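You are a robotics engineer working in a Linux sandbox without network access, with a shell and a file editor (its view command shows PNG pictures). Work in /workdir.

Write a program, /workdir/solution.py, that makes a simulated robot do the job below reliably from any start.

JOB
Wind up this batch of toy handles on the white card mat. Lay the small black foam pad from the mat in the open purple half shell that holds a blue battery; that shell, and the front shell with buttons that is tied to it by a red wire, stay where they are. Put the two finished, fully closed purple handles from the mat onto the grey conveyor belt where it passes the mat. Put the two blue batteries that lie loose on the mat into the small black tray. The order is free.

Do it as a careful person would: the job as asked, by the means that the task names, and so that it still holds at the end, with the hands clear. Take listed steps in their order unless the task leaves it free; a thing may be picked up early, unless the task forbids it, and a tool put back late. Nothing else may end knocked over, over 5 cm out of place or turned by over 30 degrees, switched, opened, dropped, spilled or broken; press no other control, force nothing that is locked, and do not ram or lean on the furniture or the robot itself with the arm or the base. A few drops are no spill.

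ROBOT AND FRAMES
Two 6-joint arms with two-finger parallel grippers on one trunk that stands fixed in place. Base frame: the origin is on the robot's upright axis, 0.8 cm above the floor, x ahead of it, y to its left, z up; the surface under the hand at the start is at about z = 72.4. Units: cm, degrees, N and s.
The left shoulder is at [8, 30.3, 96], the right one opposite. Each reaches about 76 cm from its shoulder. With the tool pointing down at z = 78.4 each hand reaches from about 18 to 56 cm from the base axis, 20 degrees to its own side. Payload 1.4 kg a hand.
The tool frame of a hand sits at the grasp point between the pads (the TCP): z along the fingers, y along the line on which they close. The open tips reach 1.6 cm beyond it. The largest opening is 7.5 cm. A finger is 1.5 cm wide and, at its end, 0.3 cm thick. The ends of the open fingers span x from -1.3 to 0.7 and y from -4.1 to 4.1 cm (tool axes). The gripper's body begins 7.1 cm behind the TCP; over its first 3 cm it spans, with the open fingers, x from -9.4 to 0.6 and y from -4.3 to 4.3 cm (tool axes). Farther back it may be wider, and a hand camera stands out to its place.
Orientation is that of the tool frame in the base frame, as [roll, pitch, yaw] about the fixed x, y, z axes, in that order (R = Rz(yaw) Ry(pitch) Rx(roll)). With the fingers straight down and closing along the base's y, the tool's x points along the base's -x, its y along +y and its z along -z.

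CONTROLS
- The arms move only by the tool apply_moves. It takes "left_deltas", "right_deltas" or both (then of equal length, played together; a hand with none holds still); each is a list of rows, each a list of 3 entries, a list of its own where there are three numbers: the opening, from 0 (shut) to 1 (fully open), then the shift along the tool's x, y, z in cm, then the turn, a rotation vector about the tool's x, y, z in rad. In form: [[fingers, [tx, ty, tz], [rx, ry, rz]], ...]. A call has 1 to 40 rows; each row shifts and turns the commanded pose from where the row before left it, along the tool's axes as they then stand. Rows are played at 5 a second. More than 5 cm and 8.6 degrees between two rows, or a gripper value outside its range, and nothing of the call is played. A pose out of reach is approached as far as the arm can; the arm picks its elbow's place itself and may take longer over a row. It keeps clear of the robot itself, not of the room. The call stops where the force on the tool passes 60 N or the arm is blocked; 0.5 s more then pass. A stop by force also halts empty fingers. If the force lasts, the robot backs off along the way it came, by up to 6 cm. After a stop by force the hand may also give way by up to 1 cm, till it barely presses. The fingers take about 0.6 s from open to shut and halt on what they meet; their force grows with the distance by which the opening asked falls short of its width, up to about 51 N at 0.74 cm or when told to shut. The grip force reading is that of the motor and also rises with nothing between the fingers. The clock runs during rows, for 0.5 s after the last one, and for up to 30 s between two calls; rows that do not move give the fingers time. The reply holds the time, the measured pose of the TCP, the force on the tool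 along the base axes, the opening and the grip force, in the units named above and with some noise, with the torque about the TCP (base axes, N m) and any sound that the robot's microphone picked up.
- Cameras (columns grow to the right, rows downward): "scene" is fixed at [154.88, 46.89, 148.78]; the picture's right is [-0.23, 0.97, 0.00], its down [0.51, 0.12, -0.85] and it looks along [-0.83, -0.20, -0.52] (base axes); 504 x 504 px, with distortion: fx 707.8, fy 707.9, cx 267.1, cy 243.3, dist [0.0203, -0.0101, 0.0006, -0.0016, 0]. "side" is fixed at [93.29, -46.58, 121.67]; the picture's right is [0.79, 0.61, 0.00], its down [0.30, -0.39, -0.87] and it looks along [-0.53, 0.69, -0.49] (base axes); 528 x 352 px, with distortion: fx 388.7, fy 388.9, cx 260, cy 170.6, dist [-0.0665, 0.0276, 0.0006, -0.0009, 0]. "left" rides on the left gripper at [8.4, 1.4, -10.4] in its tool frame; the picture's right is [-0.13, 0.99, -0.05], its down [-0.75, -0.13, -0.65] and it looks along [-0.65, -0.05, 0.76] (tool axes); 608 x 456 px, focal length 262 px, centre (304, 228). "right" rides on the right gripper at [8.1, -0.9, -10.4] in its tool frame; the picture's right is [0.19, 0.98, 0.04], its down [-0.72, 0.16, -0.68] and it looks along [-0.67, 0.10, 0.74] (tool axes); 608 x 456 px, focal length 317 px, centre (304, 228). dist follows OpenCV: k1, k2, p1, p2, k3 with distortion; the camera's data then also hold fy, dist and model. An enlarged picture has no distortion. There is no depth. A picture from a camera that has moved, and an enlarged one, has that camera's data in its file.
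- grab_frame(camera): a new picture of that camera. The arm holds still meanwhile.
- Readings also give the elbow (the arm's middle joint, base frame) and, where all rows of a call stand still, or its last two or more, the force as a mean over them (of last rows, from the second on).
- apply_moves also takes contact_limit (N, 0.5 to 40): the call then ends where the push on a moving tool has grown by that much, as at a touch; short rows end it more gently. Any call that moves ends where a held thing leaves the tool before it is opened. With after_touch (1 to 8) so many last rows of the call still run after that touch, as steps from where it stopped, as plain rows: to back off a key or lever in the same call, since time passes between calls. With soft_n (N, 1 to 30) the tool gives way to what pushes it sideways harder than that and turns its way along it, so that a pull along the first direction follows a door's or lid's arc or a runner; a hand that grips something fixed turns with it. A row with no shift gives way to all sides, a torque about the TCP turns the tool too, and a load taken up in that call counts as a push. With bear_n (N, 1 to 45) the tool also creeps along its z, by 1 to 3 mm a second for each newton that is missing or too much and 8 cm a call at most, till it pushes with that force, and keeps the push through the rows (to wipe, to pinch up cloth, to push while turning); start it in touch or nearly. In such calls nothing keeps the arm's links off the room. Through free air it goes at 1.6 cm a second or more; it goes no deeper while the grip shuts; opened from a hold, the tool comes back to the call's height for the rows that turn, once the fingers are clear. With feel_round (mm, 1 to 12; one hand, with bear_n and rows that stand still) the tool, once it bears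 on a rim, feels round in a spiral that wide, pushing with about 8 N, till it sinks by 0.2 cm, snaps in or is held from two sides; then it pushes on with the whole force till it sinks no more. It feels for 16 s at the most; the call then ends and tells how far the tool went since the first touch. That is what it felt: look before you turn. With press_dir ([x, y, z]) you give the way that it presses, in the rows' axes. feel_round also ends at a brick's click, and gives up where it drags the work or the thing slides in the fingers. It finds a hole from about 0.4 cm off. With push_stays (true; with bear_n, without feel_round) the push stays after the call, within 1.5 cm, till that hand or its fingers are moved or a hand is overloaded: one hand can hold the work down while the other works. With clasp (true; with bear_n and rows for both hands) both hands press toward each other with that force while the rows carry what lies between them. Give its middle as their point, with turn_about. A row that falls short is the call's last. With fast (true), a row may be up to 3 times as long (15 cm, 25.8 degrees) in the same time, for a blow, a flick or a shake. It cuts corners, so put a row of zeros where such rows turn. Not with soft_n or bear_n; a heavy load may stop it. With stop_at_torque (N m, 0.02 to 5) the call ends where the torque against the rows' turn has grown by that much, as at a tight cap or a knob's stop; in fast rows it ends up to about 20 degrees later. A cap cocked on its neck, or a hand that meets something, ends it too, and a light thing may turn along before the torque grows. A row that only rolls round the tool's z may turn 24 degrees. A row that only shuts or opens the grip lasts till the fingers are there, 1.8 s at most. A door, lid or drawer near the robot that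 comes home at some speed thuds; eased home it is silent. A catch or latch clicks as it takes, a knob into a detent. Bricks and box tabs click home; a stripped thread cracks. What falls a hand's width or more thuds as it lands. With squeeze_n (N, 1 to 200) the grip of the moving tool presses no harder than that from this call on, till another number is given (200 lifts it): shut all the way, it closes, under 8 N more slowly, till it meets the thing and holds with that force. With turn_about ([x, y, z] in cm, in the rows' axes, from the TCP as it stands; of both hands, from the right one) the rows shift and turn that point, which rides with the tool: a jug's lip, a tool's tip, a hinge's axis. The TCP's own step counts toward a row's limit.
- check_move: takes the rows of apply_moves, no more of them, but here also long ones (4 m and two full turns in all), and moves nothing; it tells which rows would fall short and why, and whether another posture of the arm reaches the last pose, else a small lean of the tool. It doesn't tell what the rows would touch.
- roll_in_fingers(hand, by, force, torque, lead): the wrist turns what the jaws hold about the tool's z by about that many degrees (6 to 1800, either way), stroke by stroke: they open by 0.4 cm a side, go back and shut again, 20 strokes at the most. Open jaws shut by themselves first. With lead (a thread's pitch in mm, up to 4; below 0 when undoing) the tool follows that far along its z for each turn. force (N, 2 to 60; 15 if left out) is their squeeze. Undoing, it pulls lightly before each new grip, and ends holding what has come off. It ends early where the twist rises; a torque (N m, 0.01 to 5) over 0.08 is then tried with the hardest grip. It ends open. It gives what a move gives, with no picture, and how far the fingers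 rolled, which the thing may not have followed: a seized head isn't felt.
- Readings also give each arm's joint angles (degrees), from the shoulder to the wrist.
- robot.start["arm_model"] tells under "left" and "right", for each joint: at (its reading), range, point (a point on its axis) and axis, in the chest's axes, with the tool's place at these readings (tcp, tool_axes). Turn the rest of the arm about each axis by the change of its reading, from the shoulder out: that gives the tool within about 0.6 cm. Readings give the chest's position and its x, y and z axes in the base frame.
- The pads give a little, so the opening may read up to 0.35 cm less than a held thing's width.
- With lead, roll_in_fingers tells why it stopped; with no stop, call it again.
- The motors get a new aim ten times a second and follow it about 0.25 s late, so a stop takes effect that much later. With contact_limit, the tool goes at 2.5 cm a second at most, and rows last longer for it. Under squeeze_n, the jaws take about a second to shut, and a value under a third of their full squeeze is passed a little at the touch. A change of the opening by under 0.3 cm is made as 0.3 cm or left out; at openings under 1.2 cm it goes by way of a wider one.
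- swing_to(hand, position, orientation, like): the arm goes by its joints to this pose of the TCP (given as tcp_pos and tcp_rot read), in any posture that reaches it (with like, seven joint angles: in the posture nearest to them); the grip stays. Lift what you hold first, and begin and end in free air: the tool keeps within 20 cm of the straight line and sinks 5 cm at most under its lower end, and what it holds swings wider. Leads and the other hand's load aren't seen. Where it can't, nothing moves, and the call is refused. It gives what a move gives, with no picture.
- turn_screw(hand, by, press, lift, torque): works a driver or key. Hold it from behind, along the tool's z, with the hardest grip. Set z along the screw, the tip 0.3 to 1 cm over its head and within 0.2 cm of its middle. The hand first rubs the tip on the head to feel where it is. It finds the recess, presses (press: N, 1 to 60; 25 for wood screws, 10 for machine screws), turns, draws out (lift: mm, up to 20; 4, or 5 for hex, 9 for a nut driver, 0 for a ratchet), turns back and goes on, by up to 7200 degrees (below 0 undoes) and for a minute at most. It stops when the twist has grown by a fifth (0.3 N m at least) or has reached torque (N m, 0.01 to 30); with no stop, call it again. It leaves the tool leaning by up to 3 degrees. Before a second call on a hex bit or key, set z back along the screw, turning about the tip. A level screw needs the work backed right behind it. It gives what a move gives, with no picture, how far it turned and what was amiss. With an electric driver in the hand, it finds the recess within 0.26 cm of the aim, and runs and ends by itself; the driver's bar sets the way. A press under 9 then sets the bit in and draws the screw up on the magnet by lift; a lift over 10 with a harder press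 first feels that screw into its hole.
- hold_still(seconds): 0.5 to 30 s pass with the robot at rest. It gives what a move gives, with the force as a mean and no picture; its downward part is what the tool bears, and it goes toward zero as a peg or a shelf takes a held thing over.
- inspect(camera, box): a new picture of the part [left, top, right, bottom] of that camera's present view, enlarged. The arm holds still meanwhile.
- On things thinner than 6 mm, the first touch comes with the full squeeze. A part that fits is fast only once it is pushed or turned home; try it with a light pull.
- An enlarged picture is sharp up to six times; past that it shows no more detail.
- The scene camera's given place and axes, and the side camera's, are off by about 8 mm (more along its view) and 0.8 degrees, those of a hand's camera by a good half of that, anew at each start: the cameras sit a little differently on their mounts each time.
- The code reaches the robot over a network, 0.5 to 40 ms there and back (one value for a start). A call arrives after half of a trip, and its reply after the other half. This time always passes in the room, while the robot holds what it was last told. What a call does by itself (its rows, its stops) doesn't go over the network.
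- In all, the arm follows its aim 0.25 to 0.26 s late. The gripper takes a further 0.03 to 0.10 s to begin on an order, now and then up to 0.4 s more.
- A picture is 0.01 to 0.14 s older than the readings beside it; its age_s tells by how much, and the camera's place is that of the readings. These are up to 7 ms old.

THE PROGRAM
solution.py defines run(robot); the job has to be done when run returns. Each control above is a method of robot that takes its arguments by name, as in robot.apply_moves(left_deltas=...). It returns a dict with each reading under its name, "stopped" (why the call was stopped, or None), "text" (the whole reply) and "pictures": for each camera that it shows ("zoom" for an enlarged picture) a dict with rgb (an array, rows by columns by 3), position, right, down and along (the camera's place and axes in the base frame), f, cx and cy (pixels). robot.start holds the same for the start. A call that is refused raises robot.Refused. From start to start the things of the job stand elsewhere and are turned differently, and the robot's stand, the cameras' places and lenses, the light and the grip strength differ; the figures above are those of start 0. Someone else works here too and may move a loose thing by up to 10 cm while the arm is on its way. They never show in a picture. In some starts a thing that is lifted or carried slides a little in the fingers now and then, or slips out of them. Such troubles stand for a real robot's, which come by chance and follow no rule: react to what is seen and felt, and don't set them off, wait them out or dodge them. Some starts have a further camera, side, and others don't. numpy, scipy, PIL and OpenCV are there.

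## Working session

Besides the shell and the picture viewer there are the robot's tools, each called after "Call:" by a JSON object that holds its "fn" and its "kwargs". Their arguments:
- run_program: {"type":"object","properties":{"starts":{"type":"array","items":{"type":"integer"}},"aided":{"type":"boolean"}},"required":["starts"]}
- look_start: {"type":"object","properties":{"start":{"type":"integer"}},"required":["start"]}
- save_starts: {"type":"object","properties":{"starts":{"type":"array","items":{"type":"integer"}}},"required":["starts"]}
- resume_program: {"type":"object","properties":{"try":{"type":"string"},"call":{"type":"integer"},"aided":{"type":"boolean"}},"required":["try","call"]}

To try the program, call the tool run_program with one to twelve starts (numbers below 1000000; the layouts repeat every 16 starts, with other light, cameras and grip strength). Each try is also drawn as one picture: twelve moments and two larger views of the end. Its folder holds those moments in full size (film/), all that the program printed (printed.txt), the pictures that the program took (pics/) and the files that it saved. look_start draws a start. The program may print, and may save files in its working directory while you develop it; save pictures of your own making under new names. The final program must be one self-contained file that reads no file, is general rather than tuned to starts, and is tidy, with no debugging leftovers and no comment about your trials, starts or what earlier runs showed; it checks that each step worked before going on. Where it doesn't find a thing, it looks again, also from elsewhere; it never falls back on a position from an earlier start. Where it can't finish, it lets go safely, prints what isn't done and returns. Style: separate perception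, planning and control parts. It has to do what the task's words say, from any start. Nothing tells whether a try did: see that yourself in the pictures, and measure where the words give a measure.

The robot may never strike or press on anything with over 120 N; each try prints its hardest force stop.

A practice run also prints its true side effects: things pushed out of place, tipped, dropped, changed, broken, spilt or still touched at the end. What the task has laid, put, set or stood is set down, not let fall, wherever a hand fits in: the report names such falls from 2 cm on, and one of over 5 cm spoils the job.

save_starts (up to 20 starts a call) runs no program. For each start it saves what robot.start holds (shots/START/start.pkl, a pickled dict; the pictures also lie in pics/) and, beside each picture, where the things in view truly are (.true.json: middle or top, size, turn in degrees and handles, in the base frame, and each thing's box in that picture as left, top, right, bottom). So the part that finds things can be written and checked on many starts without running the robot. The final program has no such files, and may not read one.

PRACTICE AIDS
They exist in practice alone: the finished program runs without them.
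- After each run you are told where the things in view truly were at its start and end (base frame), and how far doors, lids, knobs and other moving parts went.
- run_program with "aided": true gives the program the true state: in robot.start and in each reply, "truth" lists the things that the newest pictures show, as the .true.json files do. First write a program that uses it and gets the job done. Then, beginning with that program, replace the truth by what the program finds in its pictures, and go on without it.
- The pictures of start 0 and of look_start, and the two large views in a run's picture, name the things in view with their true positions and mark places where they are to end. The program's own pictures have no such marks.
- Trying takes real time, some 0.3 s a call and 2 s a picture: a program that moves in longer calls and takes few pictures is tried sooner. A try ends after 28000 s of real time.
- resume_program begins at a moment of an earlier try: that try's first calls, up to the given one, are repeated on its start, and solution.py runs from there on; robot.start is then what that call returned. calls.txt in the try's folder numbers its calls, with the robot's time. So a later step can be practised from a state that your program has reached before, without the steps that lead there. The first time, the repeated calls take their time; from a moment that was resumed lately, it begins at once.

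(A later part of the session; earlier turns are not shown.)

```bash
cd /workdir && cat src/e_plan.py
```

```text
# ======================================================================================
# Planning
# ======================================================================================

CLUTTER_HEIGHT = 6.2    # allowed for whatever stands beside the mat
TRAVEL_HEIGHT = 8.5     # of the lowest part of an empty hand on its way
HOVER_HEIGHT = 5.0      # of the fingertips over a thing, before and after a grip
YIELD = 0.45            # how far a battery in the tray may be rolled aside by the next one
JOINT_MARGIN = 2.5 * DEG
OUT_OF_QUESTION = 1e3   # a cost


@dataclass
class Handling:
    """How a kind of thing is gripped."""
    axis: float         # height of the gripped axis, as a share of the thing's
    waist: float        # width at the grip, as a share of the thing's
    floor: float        # least height of the fingertips over the bench
    depths: tuple       # least and best reach of the fingertips beyond the axis
    leans: tuple        # greatest lean of the tool round the thing's axis and along it (degrees)
    roll: int           # how far the thing may be rolled on its way, for the sake of reach
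    releases: tuple     # how far each finger opens to let go, and once it has risen a little
    room: float         # clearance that is comfortable
    lift: float         # least height at which it is carried
    squeeze: float
    shut: float = 0.0   # the opening that the fingers don't pass


HANDLING = {
    BATTERY: Handling(0.5, 1.0, 0.15, (0.15, 0.55), (16, 32), 0, (0.25, 0.25), 1.0, 2.5, 18),
    HANDLE: Handling(0.44, 0.9, 0.2, (0.25, 1.0), (28, 32), 28, (1.1, 1.6), 2.2, 2.5, 35),
    PAD: Handling(0.5, 1.0, 0.3, (-0.05, 0.25), (8, 32), 0, (0.2, 0.7), 1.0, 4.0, 2, 0.3),
}


def hand_points(opening):
    """Points on the fingers, the gripper's body, its camera and the wrist, in the tool frame."""
    parts = [([-9.4, -4.5, 0.7], [-5.5, 0, 5.5], [-7.1]), ([7.5, 10.8], [-2.6, 2.6], [-9.8, -13]),
             ([-12.0], [-3.0, 3.0], [-13.0, -20.0])]
    return np.vstack([finger_corners(opening).reshape(-1, 3)]
                     + [np.stack(combinations(*part), -1) for part in parts])


def footprint(thing):
    """Points on the area that a thing covers, in its own frame."""
    along, across = combinations(np.linspace(-0.5, 0.5, 9), [-0.5, 0.0, 0.5])
    return np.stack([along * thing.length, across * thing.width, 0 * along], -1)


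def gap_to(box, points):
    return np.maximum(box.distance(points), points[..., 2] - box.centre[2] - box.height)


def clearance(layout, points, holder=None):
    """How far sets of points stay from all that is on the bench; they may enter the holder."""
    mat, height = layout.mat, points[..., 2] - layout.mat.centre[2]
    free = [Box(mat.at(-2.0), mat.yaw, mat.length + 3, mat.width + 24)]
    free += [place.grown(3.0) for place in layout.vacated]
    if layout.belt is not None:
        free.append(replace(layout.belt, centre=layout.belt.at(-10), length=layout.belt.length + 20))
    for tray in layout.all(TRAY):
        free += [replace(tray.grown(1.5), centre=tray.centre + step * unit(mat.centre - tray.centre))
                 for step in (0, 4, 8)]
    gaps = [np.max([height - CLUTTER_HEIGHT] + [-area.distance(points) for area in free], axis=0)]
    gaps += [gap_to(thing, points) + YIELD * (thing.kind is BATTERY and is_done(layout, thing))
             for thing in layout.without(holder).things]
    if holder is not None and holder.kind is TRAY:
        gaps.append(np.maximum(0.25 * height - 0.65 - holder.distance(points), height - holder.height))
    return np.min(gaps, axis=0).min(-1)


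def hurdles(layout, thing, goals):
    """The height of what lies on a thing's straight way to each of its goals."""
    outline = footprint(thing)
    swept = np.linspace(transform(thing.pose, outline), transform(goals, outline), 12)
    return np.max([np.zeros(len(goals))] + [other.height * (other.distance(swept) < 1.0).any((0, 2))
                                            for other in layout.things], axis=0)


def shortfall(value, least, enough):
    """A cost that grows from 0 at enough to 1 at the least, and rules out anything less."""
    share = np.maximum(enough - value, 0) / (enough - least)
    return share ** 2 + OUT_OF_QUESTION * (share > 1)


def is_done(layout, thing):
    """Whether a thing lies where the job wants it."""
    goal = layout.belt if thing.kind is HANDLE else holder_for(layout, thing.kind)
    if goal is None:
        return False
    ends = thing.at(np.array([-0.5, 0.5]) * thing.length)
    along, across = [goal.length / 2, goal.width / 2] - np.abs(goal.local(ends)[:, :2]).max(0)
    return along > (-4.0 if thing.kind is HANDLE else 0.3) and across > 0.35 * thing.width


def holder_for(layout, kind):
    return layout.one({BATTERY: TRAY, PAD: OPEN_SHELL}.get(kind))


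def goals_for(layout, thing):
    """Poses in which a thing may be set down, and a cost for each."""
    holder = holder_for(layout, thing.kind)
    if thing.kind is HANDLE:
        holder = layout.belt
        along, inside, yaw, half = combinations(
            np.arange(-0.4, 0.3, 0.04) * holder.length, [1.6, 2.4, 3.4, 5.0, 8.0, 10.5],
            np.array([-40, -15, 0, 15, 40]) * DEG, [0, np.pi])
        reach = (np.abs(np.sin(yaw)) * thing.length + np.cos(yaw) * thing.width) / 2
        places, yaw = holder.at(along, holder.width / 2 - inside - reach, -0.1), yaw + half
        costs = (3 * shortfall(inside, 1.0, 5.0)
                 + 2 * shortfall((holder.length - thing.length) / 2 - abs(along), -2.0, 3.0))
    elif thing.kind is BATTERY:
        along, across, yaw, half = combinations(np.linspace(-0.22, 0.22, 11), np.linspace(-0.16, 0.16, 5),
                                                np.arange(-36, 37, 12) * DEG, [0, np.pi])
        places, yaw = holder.at(along * holder.length, across * holder.width, 0.1), yaw + half
        costs = 0 * yaw
    else:
        yaw = np.array([0, np.pi])
        places, costs = holder.at(np.full(2, -0.285 * holder.length), 0, PAD_SEAT * holder.height), 0 * yaw
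    keep = costs < OUT_OF_QUESTION
    return make_pose(turn((holder.yaw + yaw[keep, None]) * UP), places[keep]), costs[keep]


@dataclass
class Span:
    """How the fingers stand round a thing before they shut."""
    yaw: float          # 0: at its sides; a quarter turn: at its ends
    waist: float        # the width that they shut on
    gap: float          # on each side of that
    offset: float       # how far the hand keeps to one side, to pass something close by
    cost: float

    @property
    def opening(self):
        return min(self.waist + 2 * self.gap, MAX_OPENING)

    def release(self, kind, stage=0):
        return min(self.waist + 2 * HANDLING[kind].releases[stage], MAX_OPENING)


def spans_for(thing):
    spans = [Span(0.0, HANDLING[thing.kind].waist * thing.width, gap, offset, cost)
             for gap, offset, cost in ((0.85, 0, 0), (0.5, 0, 1.2), (0.6, -0.35, 2.4), (0.6, 0.35, 2.4))]
    return spans + [Span(np.pi / 2, thing.length, 0.8, 0, 2.0)] * (thing.kind is BATTERY)


def grips_for(thing, span):
    """Ways to grip a thing, in its frame: the tool's poses as it takes it and as it lets go,
    the ways back out from these, and their costs."""
    rule = HANDLING[thing.kind]
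    lean, roll, pitch, half = combinations(
        np.arange(-rule.leans[0], rule.leans[0] + 1, 4), np.arange(0, rule.roll + 1, 7),
        np.arange(-rule.leans[1], rule.leans[1] + 1, 8), [0, np.pi])
    leans = np.stack([lean, lean + np.sign(lean) * roll])[..., None] * DEG
    upright = turn((span.yaw + half[:, None]) * UP) @ turn((np.pi + leans) * [1, 0, 0])
    axes = upright @ turn(pitch[:, None] * [0, DEG, 0])
    hand = hand_points(span.opening)
    axis, sink = rule.axis * thing.height, -axes[..., 2, 2]
    heights = axis + axes[0, :, 2] @ (hand - TIP_REACH * UP).T
    depth = np.minimum((heights.min(1) - rule.floor) / sink[0], rule.depths[1])
    grips = make_pose(axes, axis * UP + axes[..., 2] * (depth - TIP_REACH)[:, None])
    grips[0, :, 1, 3] += span.offset
    fall = np.maximum(-transform(grips[1], hand_points(span.waist))[..., 2].min(1), 0)
    body = transform(grips, hand[hand[:, 2] < -4.0])[..., 2].min((0, 2))
    costs = (span.cost + (lean / rule.leans[0]) ** 2 + (pitch / rule.leans[1]) ** 2 + roll / 12
             + 4 * fall + shortfall(depth, *rule.depths) + shortfall(body, 1.2, 3.0))
    keep = (costs < OUT_OF_QUESTION) & ((roll == 0) | (abs(lean) >= 12))
    return grips[:, keep], (upright[..., 2] / upright[..., 2:, 2])[:, keep], costs[keep]


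@dataclass
class Stop:
    """One end of a transfer: the thing as it lies there, and in its frame the tool's pose
    and its way out."""
    thing: Thing
    grip: np.ndarray
    way_out: np.ndarray

    def tool(self, out=0.0):
        """The tool's pose, drawn back by a height."""
        return self.thing.pose @ shifted(self.grip, out * self.way_out)


@dataclass
class Transfer:
    """One way to move a thing."""
    side: str
    take: Stop
    leave: Stop
    span: Span
    cost: float
    path: np.ndarray = None

    def room_needed(self):
        """Points on the hand and the thing as it is let go."""
        thing = self.leave.thing
        return np.vstack([transform(self.leave.tool(), hand_points(self.span.release(thing.kind))),
                          transform(thing.pose, footprint(thing))])


class Planner:
    """Chooses grips, places and paths.  Its poses are true ones, in the bench's frame."""

    def __init__(self, eyes):
        self.eyes = eyes
        self.failed_grips = []

    def repeats(self, poses):
        """How often a grip like each of these has failed."""
        return sum((np.linalg.norm((poses - failed)[:, :3], axis=1) < [0.25, 0.25, 0.25, 2.0]).all(1)
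                   for failed in self.failed_grips)

    def joints(self, side, poses):
        """The joint readings at true poses, and their margin to the limits."""
        return self.eyes[side].kinematics.inverse(poses, self.eyes[side].offsets)

    def options(self, layout, thing, sides):
        """Ways to move a thing, the cheapest first."""
        rule, holder, rest = HANDLING[thing.kind], holder_for(layout, thing.kind), layout.without(thing)
        source = holder if holder is not None and holder.distance(thing.centre) < 0 else None
        goals, goal_costs = goals_for(layout, thing)
        room = clearance(rest, transform(goals, footprint(thing)), holder)
        goals, goal_costs, room = goals[room > 0], goal_costs[room > 0], room[room > 0]
        goal_costs = goal_costs + 0.12 * hurdles(rest, thing, goals) ** 2
        results = [thing.put(goal) for goal in goals]
        options = []
        for side, span in product(sides, spans_for(thing)):
            grips, ways_out, costs = grips_for(thing, span)
            stages = np.stack([grips, shifted(grips, HOVER_HEIGHT * ways_out)], axis=1)
            joints, margin = self.joints(side, thing.pose @ stages[0])
            gaps = clearance(rest, transform(thing.pose @ stages[0], hand_points(span.opening)), source)
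            costs = (costs + shortfall(margin.min(0), JOINT_MARGIN, 8 * DEG)
                     + 5 * shortfall(gaps.min(0), -0.2, rule.room)
                     + 2 * self.repeats(thing.pose @ grips[0]))
            good = np.flatnonzero(costs < OUT_OF_QUESTION)
            if not len(good) or not len(goals):
                continue
            ends, margin = self.joints(side, goals[:, None, None] @ stages[1][:, good])
            totals = (costs[good] + goal_costs[:, None] + shortfall(margin.min(1), JOINT_MARGIN, 8 * DEG)
                      + 0.2 * np.abs(ends[:, 0, :, 5] - joints[0, good, 5]))
            goal, rank = combinations(np.arange(len(goals)), [k for k in (0, 1, 3, 8, 20) if k < len(good)])
            column = np.argsort(totals, axis=1)[goal, rank]
            hands = transform(goals[goal] @ grips[1, good[column]], hand_points(span.release(thing.kind)))
            gaps = np.minimum(clearance(rest, hands, holder), room[goal])
            totals = totals[goal, column] + 4 * shortfall(gaps, 0.0, rule.room)
            options += [Transfer(side, Stop(thing, grips[0, k], ways_out[0, k]),
                                 Stop(results[g], grips[1, k], ways_out[1, k]), span, total)
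                        for g, k, total in zip(goal, good[column], totals) if total < OUT_OF_QUESTION]
        return sorted(options, key=lambda option: option.cost)

    def transfer(self, layout, thing, follower, sides):
        """The best way to move a thing that leaves room for the next one of its kind."""
        options = self.options(layout, thing, sides)
        later = best_per_goal(self.options(layout.without(thing), follower, sides)) if follower else []
        if later:
            points = np.array([option.room_needed() for option in later])
            points = points[:, points[..., 2].min(0) < layout.mat.centre[2] + thing.height + 1]
            costs = np.array([option.cost for option in later])
            options = best_per_goal(options)[:300]
            for option in options:
                gaps = gap_to(option.leave.thing, points).min(1) + YIELD * (thing.kind is BATTERY)
                option.cost += (costs + 4 * shortfall(gaps, 0.0, HANDLING[thing.kind].room)).min()
        best = None
        for option in sorted(options, key=lambda option: option.cost)[:40]:
            if best is not None and option.cost > best.cost:
                break
            option.path, cost = self.carry(layout, option)
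            option.cost += cost
            if option.path is not None and (best is None or option.cost < best.cost):
                best = option
        return best

    def carry(self, layout, transfer):
        """A low path that takes the gripped thing, level, from over its place to over its goal,
        rather round other things than over them, and its cost."""
        side, take, leave, thing = transfer.side, transfer.take, transfer.leave, transfer.take.thing
        change = np.diff(self.joints(side, np.array([take.tool(), leave.tool()]))[0], axis=0)[0]
        swing = change[0] - change[5]
        swing += wrapped(leave.thing.yaw - thing.yaw - swing)
        share, way = np.linspace(0, 1, 31)[:, None], (leave.thing.centre - thing.centre) * [1, 1, 0]
        places = make_pose(turn((thing.yaw + share * swing) * UP), thing.centre + share * way)
        level = places @ between(take.grip, leave.grip, share)
        aside = np.sin(np.pi * share) * np.cross(UP, way)
        points = np.vstack([hand_points(transfer.span.waist),
                            transform(np.linalg.inv(take.grip), footprint(thing))])

        def is_clear(path):
            return clearance(layout.without(thing), transform(path[1:], points)).min() > 1.0

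        for cost, rise, bow in sorted((0.6 * rise + 2 * abs(bow), rise, bow)
                                      for rise in np.arange(0, 6, 0.5) for bow in np.arange(-4, 5) / 12):
            path = shifted(level, (HANDLING[thing.kind].lift + rise) * UP + bow * aside)
            if is_clear(path):
                path = self.reachable(side, path)
                if self.joints(side, path)[1].min() > 0.5 * JOINT_MARGIN and is_clear(path):
                    return path, cost
        return None, OUT_OF_QUESTION

    def reachable(self, side, poses):
        """The poses, drawn towards the arm's base as far as is needed to reach them."""
        inward = unit((self.eyes[side].kinematics.base - poses[:, :3, 3]) * [1, 1, 0])
        drawn = shifted(poses, np.arange(0, 8, 0.25)[:, None, None] * inward)
        margin = np.minimum(self.joints(side, drawn)[1], 0.8 * JOINT_MARGIN)
        return drawn[margin.argmax(0), np.arange(len(poses))]

    def travel(self, side, start, end, floor):
        """A path for the empty hand: up, across by the joints with all of it above a floor, down."""
        def raised(poses):
            lowest = transform(poses, hand_points(MAX_OPENING))[..., 2].min(-1)
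            return self.reachable(side, shifted(poses, np.maximum(floor - lowest, 0)[:, None] * UP))

        kinematics = self.eyes[side].kinematics
        first, last = kinematics.inverse(raised(np.array([start, end])))[0]
        across = [kinematics.forward(joints) for joints in np.linspace(first, last, 24)]
        return [*raised(np.array(across)), end]

    def look(self, side, target, height, roll):
        """A pose from which the hand's camera sees a place, or None if that is too far off."""
        offset = target - self.eyes[side].kinematics.base
        azimuth = np.arctan2(offset[1], offset[0])
        upright = turn((azimuth + np.pi - roll) * UP) @ turn([np.pi, 0, 0])
        strain = np.linspace(0, 1, 41)[:, None]
        poses = make_pose(turn(-35 * DEG * strain * heading(azimuth + np.pi / 2)) @ upright,
                          target + height * UP - 18 * strain * heading(azimuth))
        return next(iter(poses[self.joints(side, poses)[1] > 2 * JOINT_MARGIN]), None)


def best_per_goal(options):
    return list({option.leave.thing: option for option in reversed(options)}.values())
```

```bash
cd /workdir && cat src/f_control.py src/g_job.py
```

```text
# ======================================================================================
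# Control
# ======================================================================================

LEVER = np.repeat([1.0, 15.0], 3)     # weighs a pose's turn against its shift


class Setback(Exception):
    """A step didn't go as planned; the bench has to be looked over anew."""


class Trail:
    """How far a soft arm stays behind its command: by the tool's sag, and by each
    joint's play against the way in which it has turned last."""

    USUAL_PLAY = np.array([0.2, 0.65, 0.35, 0.2, 0.25, 0.25]) * DEG
    MOST_SAG = np.repeat([3.0, 4 * DEG], 3)

    def __init__(self, kinematics):
        self.kinematics, self.play, self.sag = kinematics, self.USUAL_PLAY, np.zeros(6)
        self.record = [np.zeros((7, 6))]

    def command(self, joints, ways):
        return nudged(self.kinematics.forward(joints + self.play * ways), self.sag)

    def learn(self, joints, ways, command):
        pose = self.kinematics.forward(joints)
        effects = np.array([difference(pose, self.kinematics.forward(joints + step)) / DEG
                            for step in np.diag(ways) * DEG])
        lag = difference(pose, command)
        self.record.append(np.vstack([effects, lag]) * LEVER)
        changes = np.hstack(np.diff(self.record, axis=0)).T
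        trust = 1 / self.USUAL_PLAY
        self.play = np.linalg.lstsq(np.vstack([changes[:, :6], np.diag(trust)]),
                                    np.r_[changes[:, 6], np.ones(6)], rcond=None)[0]
        self.sag = np.clip((self.sag + lag - self.play @ effects) / 2, -self.MOST_SAG, self.MOST_SAG)


class Arm:
    """One arm with its gripper and camera.  It takes true poses, and allows for what lies
    between the truth and the readings (slack) and between the readings and the command."""

    def __init__(self, robot, side):
        self.robot, self.side, self.readings = robot, side, robot.start
        self.kinematics = Kinematics(robot.start["arm_model"][side],
                                     np.array(robot.start["chest position"]))
        camera = View.of(robot.start["pictures"][side])
        self.eye = Eye(self.kinematics, np.linalg.inv(self.read_pose) @ camera.pose)
        self.picture_size = camera.size
        self.command, self.opening = self.read_pose, MAX_OPENING
        self.slack, self.trail = np.zeros(6), Trail(self.kinematics)

    def reading(self, name):
        return self.readings[f"{self.side}_{name}"]

    @property
    def read_pose(self):
        axes = Rotation.from_euler("xyz", self.reading("tcp_rot"), degrees=True).as_matrix()
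        return make_pose(axes, self.reading("tcp_pos"))

    @property
    def joints(self):
        return self.kinematics.inverse(self.read_pose)[0]

    @property
    def pose(self):
        return nudged(self.kinematics.forward(self.joints + self.eye.offsets), self.slack)

    def play(self, steps, **options):
        """Send steps of the commanded pose.  Tells why the robot stopped early, if it did."""
        rows = [[self.opening / MAX_OPENING, step[:3, 3].tolist(), turn_vector(step[:3, :3]).tolist()]
                for step in steps]
        self.readings = self.robot.apply_moves(**{f"{self.side}_deltas": rows}, **options)
        return "out of reach" if "out of reach" in self.readings["text"] else self.readings["stopped"]

    def move(self, path, pace):
        """Go through true poses by at most pace cm a row, taking up the joints' play first."""
        path = np.array([nudged(pose, -self.slack) for pose in [self.pose, *path]])
        aims = self.kinematics.inverse(path, self.eye.offsets)[0]
        ways = np.clip(np.diff(aims, axis=0) / (0.25 * DEG), -1, 1)
        ways = np.vstack([ways[0], ways])
        poses = paced([self.command, *map(self.trail.command, aims, ways)], pace)
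        for first in range(0, len(poses) - 1, 40):
            part = poses[first:first + 41]
            stopped = self.play(np.linalg.inv(part[:-1]) @ part[1:])
            self.command = part[-1]
            if stopped or np.linalg.norm((self.command - self.read_pose)[:3, 3]) > 5.0:
                self.catch_up(part)
                raise Setback(f"the {self.side} arm didn't get on ({stopped or 'held back'})")
        self.trail.learn(self.joints, ways[-1], self.command)

    def catch_up(self, commands):
        """Go on from where the arm has got to along a broken-off run of commands."""
        fine = paced(commands, 0.1)
        misses = [difference(self.read_pose, pose) for pose in fine]
        nearest = fine[np.linalg.norm(misses * LEVER, axis=1).argmin()]
        self.command = make_pose(nearest[:3, :3], self.read_pose[:3, 3])
        self.trail = Trail(self.kinematics)

    def go(self, path, pace, tolerance=0.9):
        """Move through free air, and see that the hand has got there."""
        for _ in range(4):
            self.move(path, pace)
            path = path[-1:]
            if np.linalg.norm((path[0] - self.pose)[:3, 3]) < tolerance:
                return
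        raise Setback(f"the {self.side} hand didn't get to its aim")

    def settle(self, pose, tolerance):
        """Take out what is left of the level way to a pose near by."""
        for _ in range(4):
            miss = difference(pose, self.pose)
            if np.linalg.norm(miss[:2]) < tolerance:
                return
            self.move([shifted(pose, (min(miss[2], 0) - 0.15) * UP)], 0.4)

    def lower(self, pose):
        """Go down to a pose in short stages, till something holds the soft arm up.
        Tells how far above the pose the hand has stayed."""
        count = int(max(self.pose[2, 3] - pose[2, 3], 0)) + 1
        for stage in [*between(self.pose, pose, np.arange(1, count + 1)[:, None] / count), pose]:
            if 0.25 < self.pose[2, 3] - stage[2, 3] < 2.0:
                self.move([stage], 0.4)
        return self.pose[2, 3] - pose[2, 3]

    def open(self, opening):
        width = self.reading("width")
        for self.opening in np.linspace(width, opening, max(int((opening - width) / 0.4), 1) + 1)[1:]:
            self.play([np.eye(4)] * 2, squeeze_n=10)

    def shut(self, opening, squeeze):
        self.opening = opening
        self.play([np.eye(4)] * 5, squeeze_n=squeeze)

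    def picture(self, box=None):
        box = [0, 0, *self.picture_size] if box is None else box
        return enlarged(self.robot, self.side, box)


def enlarged(robot, camera, box):
    return View.of(robot.inspect(camera=camera, box=[int(edge) for edge in box])["pictures"]["zoom"])


def paced(path, pace):
    """Poses along a path, at most pace cm and 7 degrees apart and closer at its ends."""
    changes = np.array([difference(start, end) for start, end in zip(path, path[1:])])
    efforts = np.maximum(np.linalg.norm(changes[:, :3], axis=1) / pace,
                         np.linalg.norm(changes[:, 3:], axis=1) / min(7 * DEG, 4 * DEG * pace))
    marks = np.r_[0, np.cumsum(efforts + 1e-6)]
    strides = np.r_[0, 0.5, np.ones(int(marks[-1])), 0.5, 0]
    places = np.interp(np.cumsum(strides) * marks[-1] / strides.sum(), marks, np.arange(len(path)))
    legs = np.minimum(places.astype(int), len(path) - 2)
    return np.array([nudged(path[leg], (place - leg) * changes[leg]) for leg, place in zip(legs, places)])


# ======================================================================================
# The job
# ======================================================================================

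WANTED = {BATTERY: 2, HANDLE: 2, PAD: 1}
REST_AZIMUTH = {"left": 35 * DEG, "right": -35 * DEG}
# Places to look at, as shares of the mat's length, with the wrist's roll in degrees.
LEFT_LOOKS = [(0.18, 0), (0.16, 55), (-0.05, -10)]
RIGHT_LOOKS = [(-0.25, -65), (-0.32, 0), (-0.45, 65)]


def folded(azimuth):
    """The joints of an arm that is drawn in."""
    return np.array([azimuth, -5 * DEG, 90 * DEG, 80 * DEG, 0, 0])


class Job:
    def __init__(self, robot):
        self.robot = robot
        self.arms = {side: Arm(robot, side) for side in ("left", "right")}
        self.planner = Planner({side: arm.eye for side, arm in self.arms.items()})
        self.shoulder_z = self.arms["left"].kinematics.base[2]
        self.bench = self.layout = self.active = None
        self.sides = []
        self.failures = []

    # ---------------------------------------------------------------- getting about

    def travel(self, arm, pose):
        """Take an empty hand to a pose, with the other arm out of the way."""
        if self.active not in (None, arm):
            self.rest()
        self.active = arm
        floor = self.bench.z + TRAVEL_HEIGHT if self.sides else self.shoulder_z + 1
        arm.go(self.planner.travel(arm.side, arm.pose, pose, floor), 3.0, 1.5)

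    def rest(self):
        if self.active is not None:
            self.travel(self.active, self.active.kinematics.forward(folded(REST_AZIMUTH[self.active.side])))
            self.active = None

    # ---------------------------------------------------------------- looking

    def overview(self):
        height, width = self.robot.start["pictures"]["scene"]["rgb"].shape[:2]
        return enlarged(self.robot, "scene", [0, 0, width, height])

    def scene_views(self, camera, mat):
        """The scene camera's whole view and a sharper one of the mat, with the arms aside."""
        zone = Box(mat.at(-0.15 * mat.length, -0.1 * mat.width), mat.yaw, 1.35 * mat.length, 1.3 * mat.width)
        pixels = camera.project(Raster(zone, 0.5).points().reshape(-1, 3))

        def hidden(arm, azimuth):
            return sample(arm_mask(camera, arm.kinematics, folded(azimuth)), pixels).mean()

        gain, side, azimuth = max(
            (hidden(arm, REST_AZIMUTH[side]) - hidden(arm, share * REST_AZIMUTH[side]),
             side, share * REST_AZIMUTH[side])
            for side, arm in self.arms.items() for share in (-1.3, -0.6, 0.0))
        self.rest()
        if gain > 0.03:
            self.travel(self.arms[side], self.arms[side].kinematics.forward(folded(azimuth)))
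        tiles = [enlarged(self.robot, "scene", box) for box in tiling(pixels, camera.size)]
        views = [self.overview(), stitched(tiles)]
        for view, arm in product(views, self.arms.values()):
            view.pose = camera.pose
            view.usable *= ~arm_mask(view, arm.kinematics, arm.joints)
        return views

    def sight(self, arm):
        """A picture from the hand, which also tells where the hand truly is."""
        sighting = Sighting(arm.eye, arm.picture(), arm.reading("width"))
        if arm.side in self.sides:
            self.bench.locate(sighting)
            arm.slack = difference(arm.kinematics.forward(sighting.joints + arm.eye.offsets), sighting.tool)
        return sighting

    def close_up(self, arm, sighting, thing):
        """An enlarged picture of a thing, from where a sighting has just been made."""
        size = arm.picture_size // 2
        corner = np.clip(sighting.view.project(thing.centre) - size / 2, 0, arm.picture_size - size).astype(int)
        view = replace(arm.picture([*corner, *corner + size]), pose=sighting.view.pose)
        view.usable *= ~gripper_mask(view, arm.eye.mount, sighting.opening)
        return view

    def nearest_arm(self, place):
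        return min((self.arms[side] for side in self.sides or self.arms),
                   key=lambda arm: np.linalg.norm(arm.kinematics.base - place))

    def look_at(self, arm, place, height, roll):
        pose = self.planner.look(arm.side, place, height, roll)
        if pose is None:
            return []
        self.travel(arm, pose)
        return [self.sight(arm)]

    def look_round(self, variant):
        """Hand pictures of the whole mat; each variant takes them from other places."""
        mat = self.bench.mat
        rounds = [(self.nearest_arm(mat.at(0.2 * mat.length)), LEFT_LOOKS),
                  (self.nearest_arm(mat.at(-0.7 * mat.length)), RIGHT_LOOKS)]
        shift, twist = 0.15 * mat.width * np.sin(2.0 * variant), 25 * np.sin(2.7 * variant)
        return [sighting for arm, looks in rounds for share, roll in looks
                for sighting in self.look_at(arm, mat.at(share * mat.length, shift), 15, (roll + twist) * DEG)]

    def find_bench(self):
        """Find the mat with the scene camera, and its height with a first look from a hand."""
        for azimuth in (1.0, -0.6, 0.2):
            for arm in self.arms.values():
                self.active = None
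                self.travel(arm, arm.kinematics.forward(folded(azimuth * REST_AZIMUTH[arm.side])))
            camera = self.overview()
            found = find_mat(camera, self.shoulder_z - 17)
            if found is not None:
                break
        else:
            raise Setback("the mat wasn't found")
        for self.active in self.arms.values():
            self.rest()
        self.bench = Bench(*self.scene_views(camera, found[0]), *found)
        mat = self.bench.mat
        for along, across, roll in ((0.1, 0.1, 0), (0.2, -0.2, 40), (-0.15, 0.3, -40), (0.4, 0.2, 60)):
            place = mat.at(along * mat.length, across * mat.width)
            for sighting in self.look_at(self.nearest_arm(place), place, 21, roll * DEG):
                if self.bench.locate(sighting, rough=True) and len(sighting.rays) >= 20:
                    return self.bench.adjust([sighting])
        raise Setback("the height of the mat wasn't found")

    def set_up(self):
        self.find_bench()
        sightings = self.look_round(0)
        self.bench.calibrate(sightings)
        sightings = [sighting for sighting in sightings if len(sighting.rays)]
        self.sides = [side for side, arm in self.arms.items()
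                      if any(sighting.eye is arm.eye for sighting in sightings)]
        views = [self.bench.overview, self.bench.closeup] + [sighting.view for sighting in sightings]
        self.layout = Finder(self.bench, views).layout()

    def survey(self, variant):
        views = [sighting.view for sighting in self.look_round(variant)]
        views += self.scene_views(self.bench.overview, self.bench.mat)
        self.layout = Finder(self.bench, views).layout()

    def track(self, arm, thing, others, neighbours=()):
        """Where a new picture from the hand shows a thing, if that is about where it was,
        and if none of the neighbours has been moved."""
        sighting = self.sight(arm)
        views = [self.close_up(arm, sighting, thing) if thing.kind is PAD else sighting.view]
        found = Finder(self.bench, views).tracked(thing, others)
        if found is None:
            raise Setback(f"the {thing.kind.name} isn't where it was expected")
        for neighbour in neighbours:
            around = [found] + [other for other in others if other is not neighbour]
            if Finder(self.bench, [sighting.view]).gone(neighbour, around):
                raise Setback(f"the {neighbour.kind.name} has been moved")
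        return found

    # ---------------------------------------------------------------- moving things

    @staticmethod
    def holds(arm, transfer):
        if transfer.take.thing.kind is PAD:
            return arm.reading("width") > arm.opening + 0.22 or arm.reading("gripper_force") > 1.5
        return 0.5 < arm.reading("width") / transfer.span.waist < 1.35

    def take(self, arm, transfer):
        stop, others = transfer.take, self.layout.things
        rule, above = HANDLING[stop.thing.kind], 0.6 * stop.thing.height + 1.2
        large = [other for other in others if other.kind in (HANDLE, OPEN_SHELL, FRONT_SHELL, TRAY)]
        arm.opening = transfer.span.opening
        self.travel(arm, stop.tool(HOVER_HEIGHT))
        stop.thing = self.track(arm, stop.thing, others, [] if self.failed(stop.thing) else large)
        arm.go([stop.tool(above)], 0.8)
        stop.thing = self.track(arm, stop.thing, others)
        arm.settle(stop.tool(above), 0.2)
        if arm.lower(stop.tool()) > 0.45 * stop.thing.height:
            arm.move([stop.tool(HOVER_HEIGHT)], 1.0)
            raise Setback(f"the fingers met something on the way to the {stop.thing.kind.name}")
        arm.shut(rule.shut, rule.squeeze)
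        if not self.holds(arm, transfer):
            arm.open(transfer.span.opening)
            arm.move([stop.tool(HOVER_HEIGHT)], 1.0)
            raise Setback(f"the fingers missed the {stop.thing.kind.name}")

    def bring(self, arm, transfer):
        """Carry the thing along its path, and aim it by a fresh look at its goal."""
        stop = transfer.leave
        arm.go(transfer.path[:1], 0.8, 0.6)
        arm.go(transfer.path[1:], 1.6)
        holder = holder_for(self.layout, stop.thing.kind)
        if holder is None:
            self.sight(arm)
        else:
            held = stop.thing.put(arm.pose @ np.linalg.inv(stop.grip))
            found = self.track(arm, holder, self.layout.without(holder).things + [held])
            stop.thing = stop.thing.put(found.pose @ np.linalg.inv(holder.pose) @ stop.thing.pose)
            self.layout.things[self.layout.things.index(holder)] = found
        above = shifted(stop.tool(), 2.0 * UP)
        arm.go([above], 0.8)
        self.sight(arm)
        arm.settle(above, 0.4 if holder is None else 0.15)
        if not self.holds(arm, transfer):
            raise Setback(f"the {stop.thing.kind.name} slipped out")

    def bring_back(self, arm, transfer):
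        nearest = np.linalg.norm((transfer.path - arm.pose)[:, :3, 3], axis=1).argmin()
        try:
            arm.go(transfer.path[nearest::-1], 1.6)
        finally:
            stop = transfer.take
            below = shifted(stop.thing.pose, (arm.pose - stop.tool())[:3, 3] * [1, 1, 0])
            self.set_down(arm, replace(stop, thing=stop.thing.put(below)), transfer.span)

    @staticmethod
    def set_down(arm, stop, span):
        try:
            arm.lower(stop.tool())
        finally:
            arm.open(span.release(stop.thing.kind))
            arm.move([shifted(stop.tool(0.3), 0.7 * UP)], 0.4)
            arm.opening = span.release(stop.thing.kind, 1)
            arm.move([stop.tool(HOVER_HEIGHT)], 0.4)

    def transfer(self, transfer):
        """Move one thing to its goal and see that it lies there."""
        arm, thing = self.arms[transfer.side], transfer.take.thing
        self.layout = self.layout.without(thing)
        self.take(arm, transfer)
        try:
            self.bring(arm, transfer)
        except Exception:
            if self.holds(arm, transfer):
                self.bring_back(arm, transfer)
            raise
        self.set_down(arm, transfer.leave, transfer.span)
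        result = self.track(arm, transfer.leave.thing, self.layout.things)
        self.layout.things.append(result)
        if not is_done(self.layout, result):
            raise Setback(f"the {thing.kind.name} didn't stay at its goal")

    # ---------------------------------------------------------------- the whole job

    def missing(self, kind):
        """How many things of a kind are not yet seen at their goal."""
        things = self.layout.all(kind) if self.layout else []
        return max(WANTED[kind] - sum(is_done(self.layout, thing) for thing in things), 0)

    def failed(self, thing):
        """How often it has gone wrong to move a thing from where it lies."""
        return sum(other.kind is thing.kind and np.linalg.norm(other.centre - thing.centre) < 1.5
                   for other in self.failures)

    def waiting(self, kind):
        """The things of a kind that can be moved now, those nearest to the belt first."""
        layout = self.layout
        if (layout.belt if kind is HANDLE else holder_for(layout, kind)) is None:
            return []
        loose = sorted((thing for thing in layout.all(kind) if not is_done(layout, thing)),
                       key=lambda thing: max(layout.mat.distance(thing.centre), 0))
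        return sorted((thing for thing in loose[:self.missing(kind)] if self.failed(thing) < 5),
                      key=lambda thing: layout.mat.local(thing.centre)[1])

    def move_all(self, things):
        """Move the things in turn, till one of them calls for a new look."""
        for k, thing in enumerate(things):
            follower = next((other for other in things[k + 1:] if other.kind is thing.kind), None)
            transfer = self.planner.transfer(self.layout, thing, follower, self.sides)
            if transfer is None:
                print(f"No way found to move the {thing.kind.name}.")
                self.failures += [thing, thing]
                continue
            try:
                self.transfer(transfer)
            except Setback as setback:
                print(f"Looking again: {setback}.")
                self.failures.append(thing)
                self.planner.failed_grips.append(transfer.take.tool())
                return

    def work(self):
        self.set_up()
        fruitless = 0
        for variant in range(1, 16):
            things = [thing for kind in WANTED for thing in self.waiting(kind)]
            fruitless += not things
            if fruitless > 2 or not any(map(self.missing, WANTED)):
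                return
            self.move_all(sorted(things, key=lambda thing: self.failed(thing) // 2))
            self.survey(variant)


def run(robot):
    job = Job(robot)
    for step in (job.work, job.rest):
        try:
            step()
        except (Setback, robot.Refused) as trouble:
            print(f"Giving up: {trouble}.")
    for kind in WANTED:
        if job.missing(kind):
            print(f"Not done: {job.missing(kind)} x {kind.name} not seen at its goal.")
```

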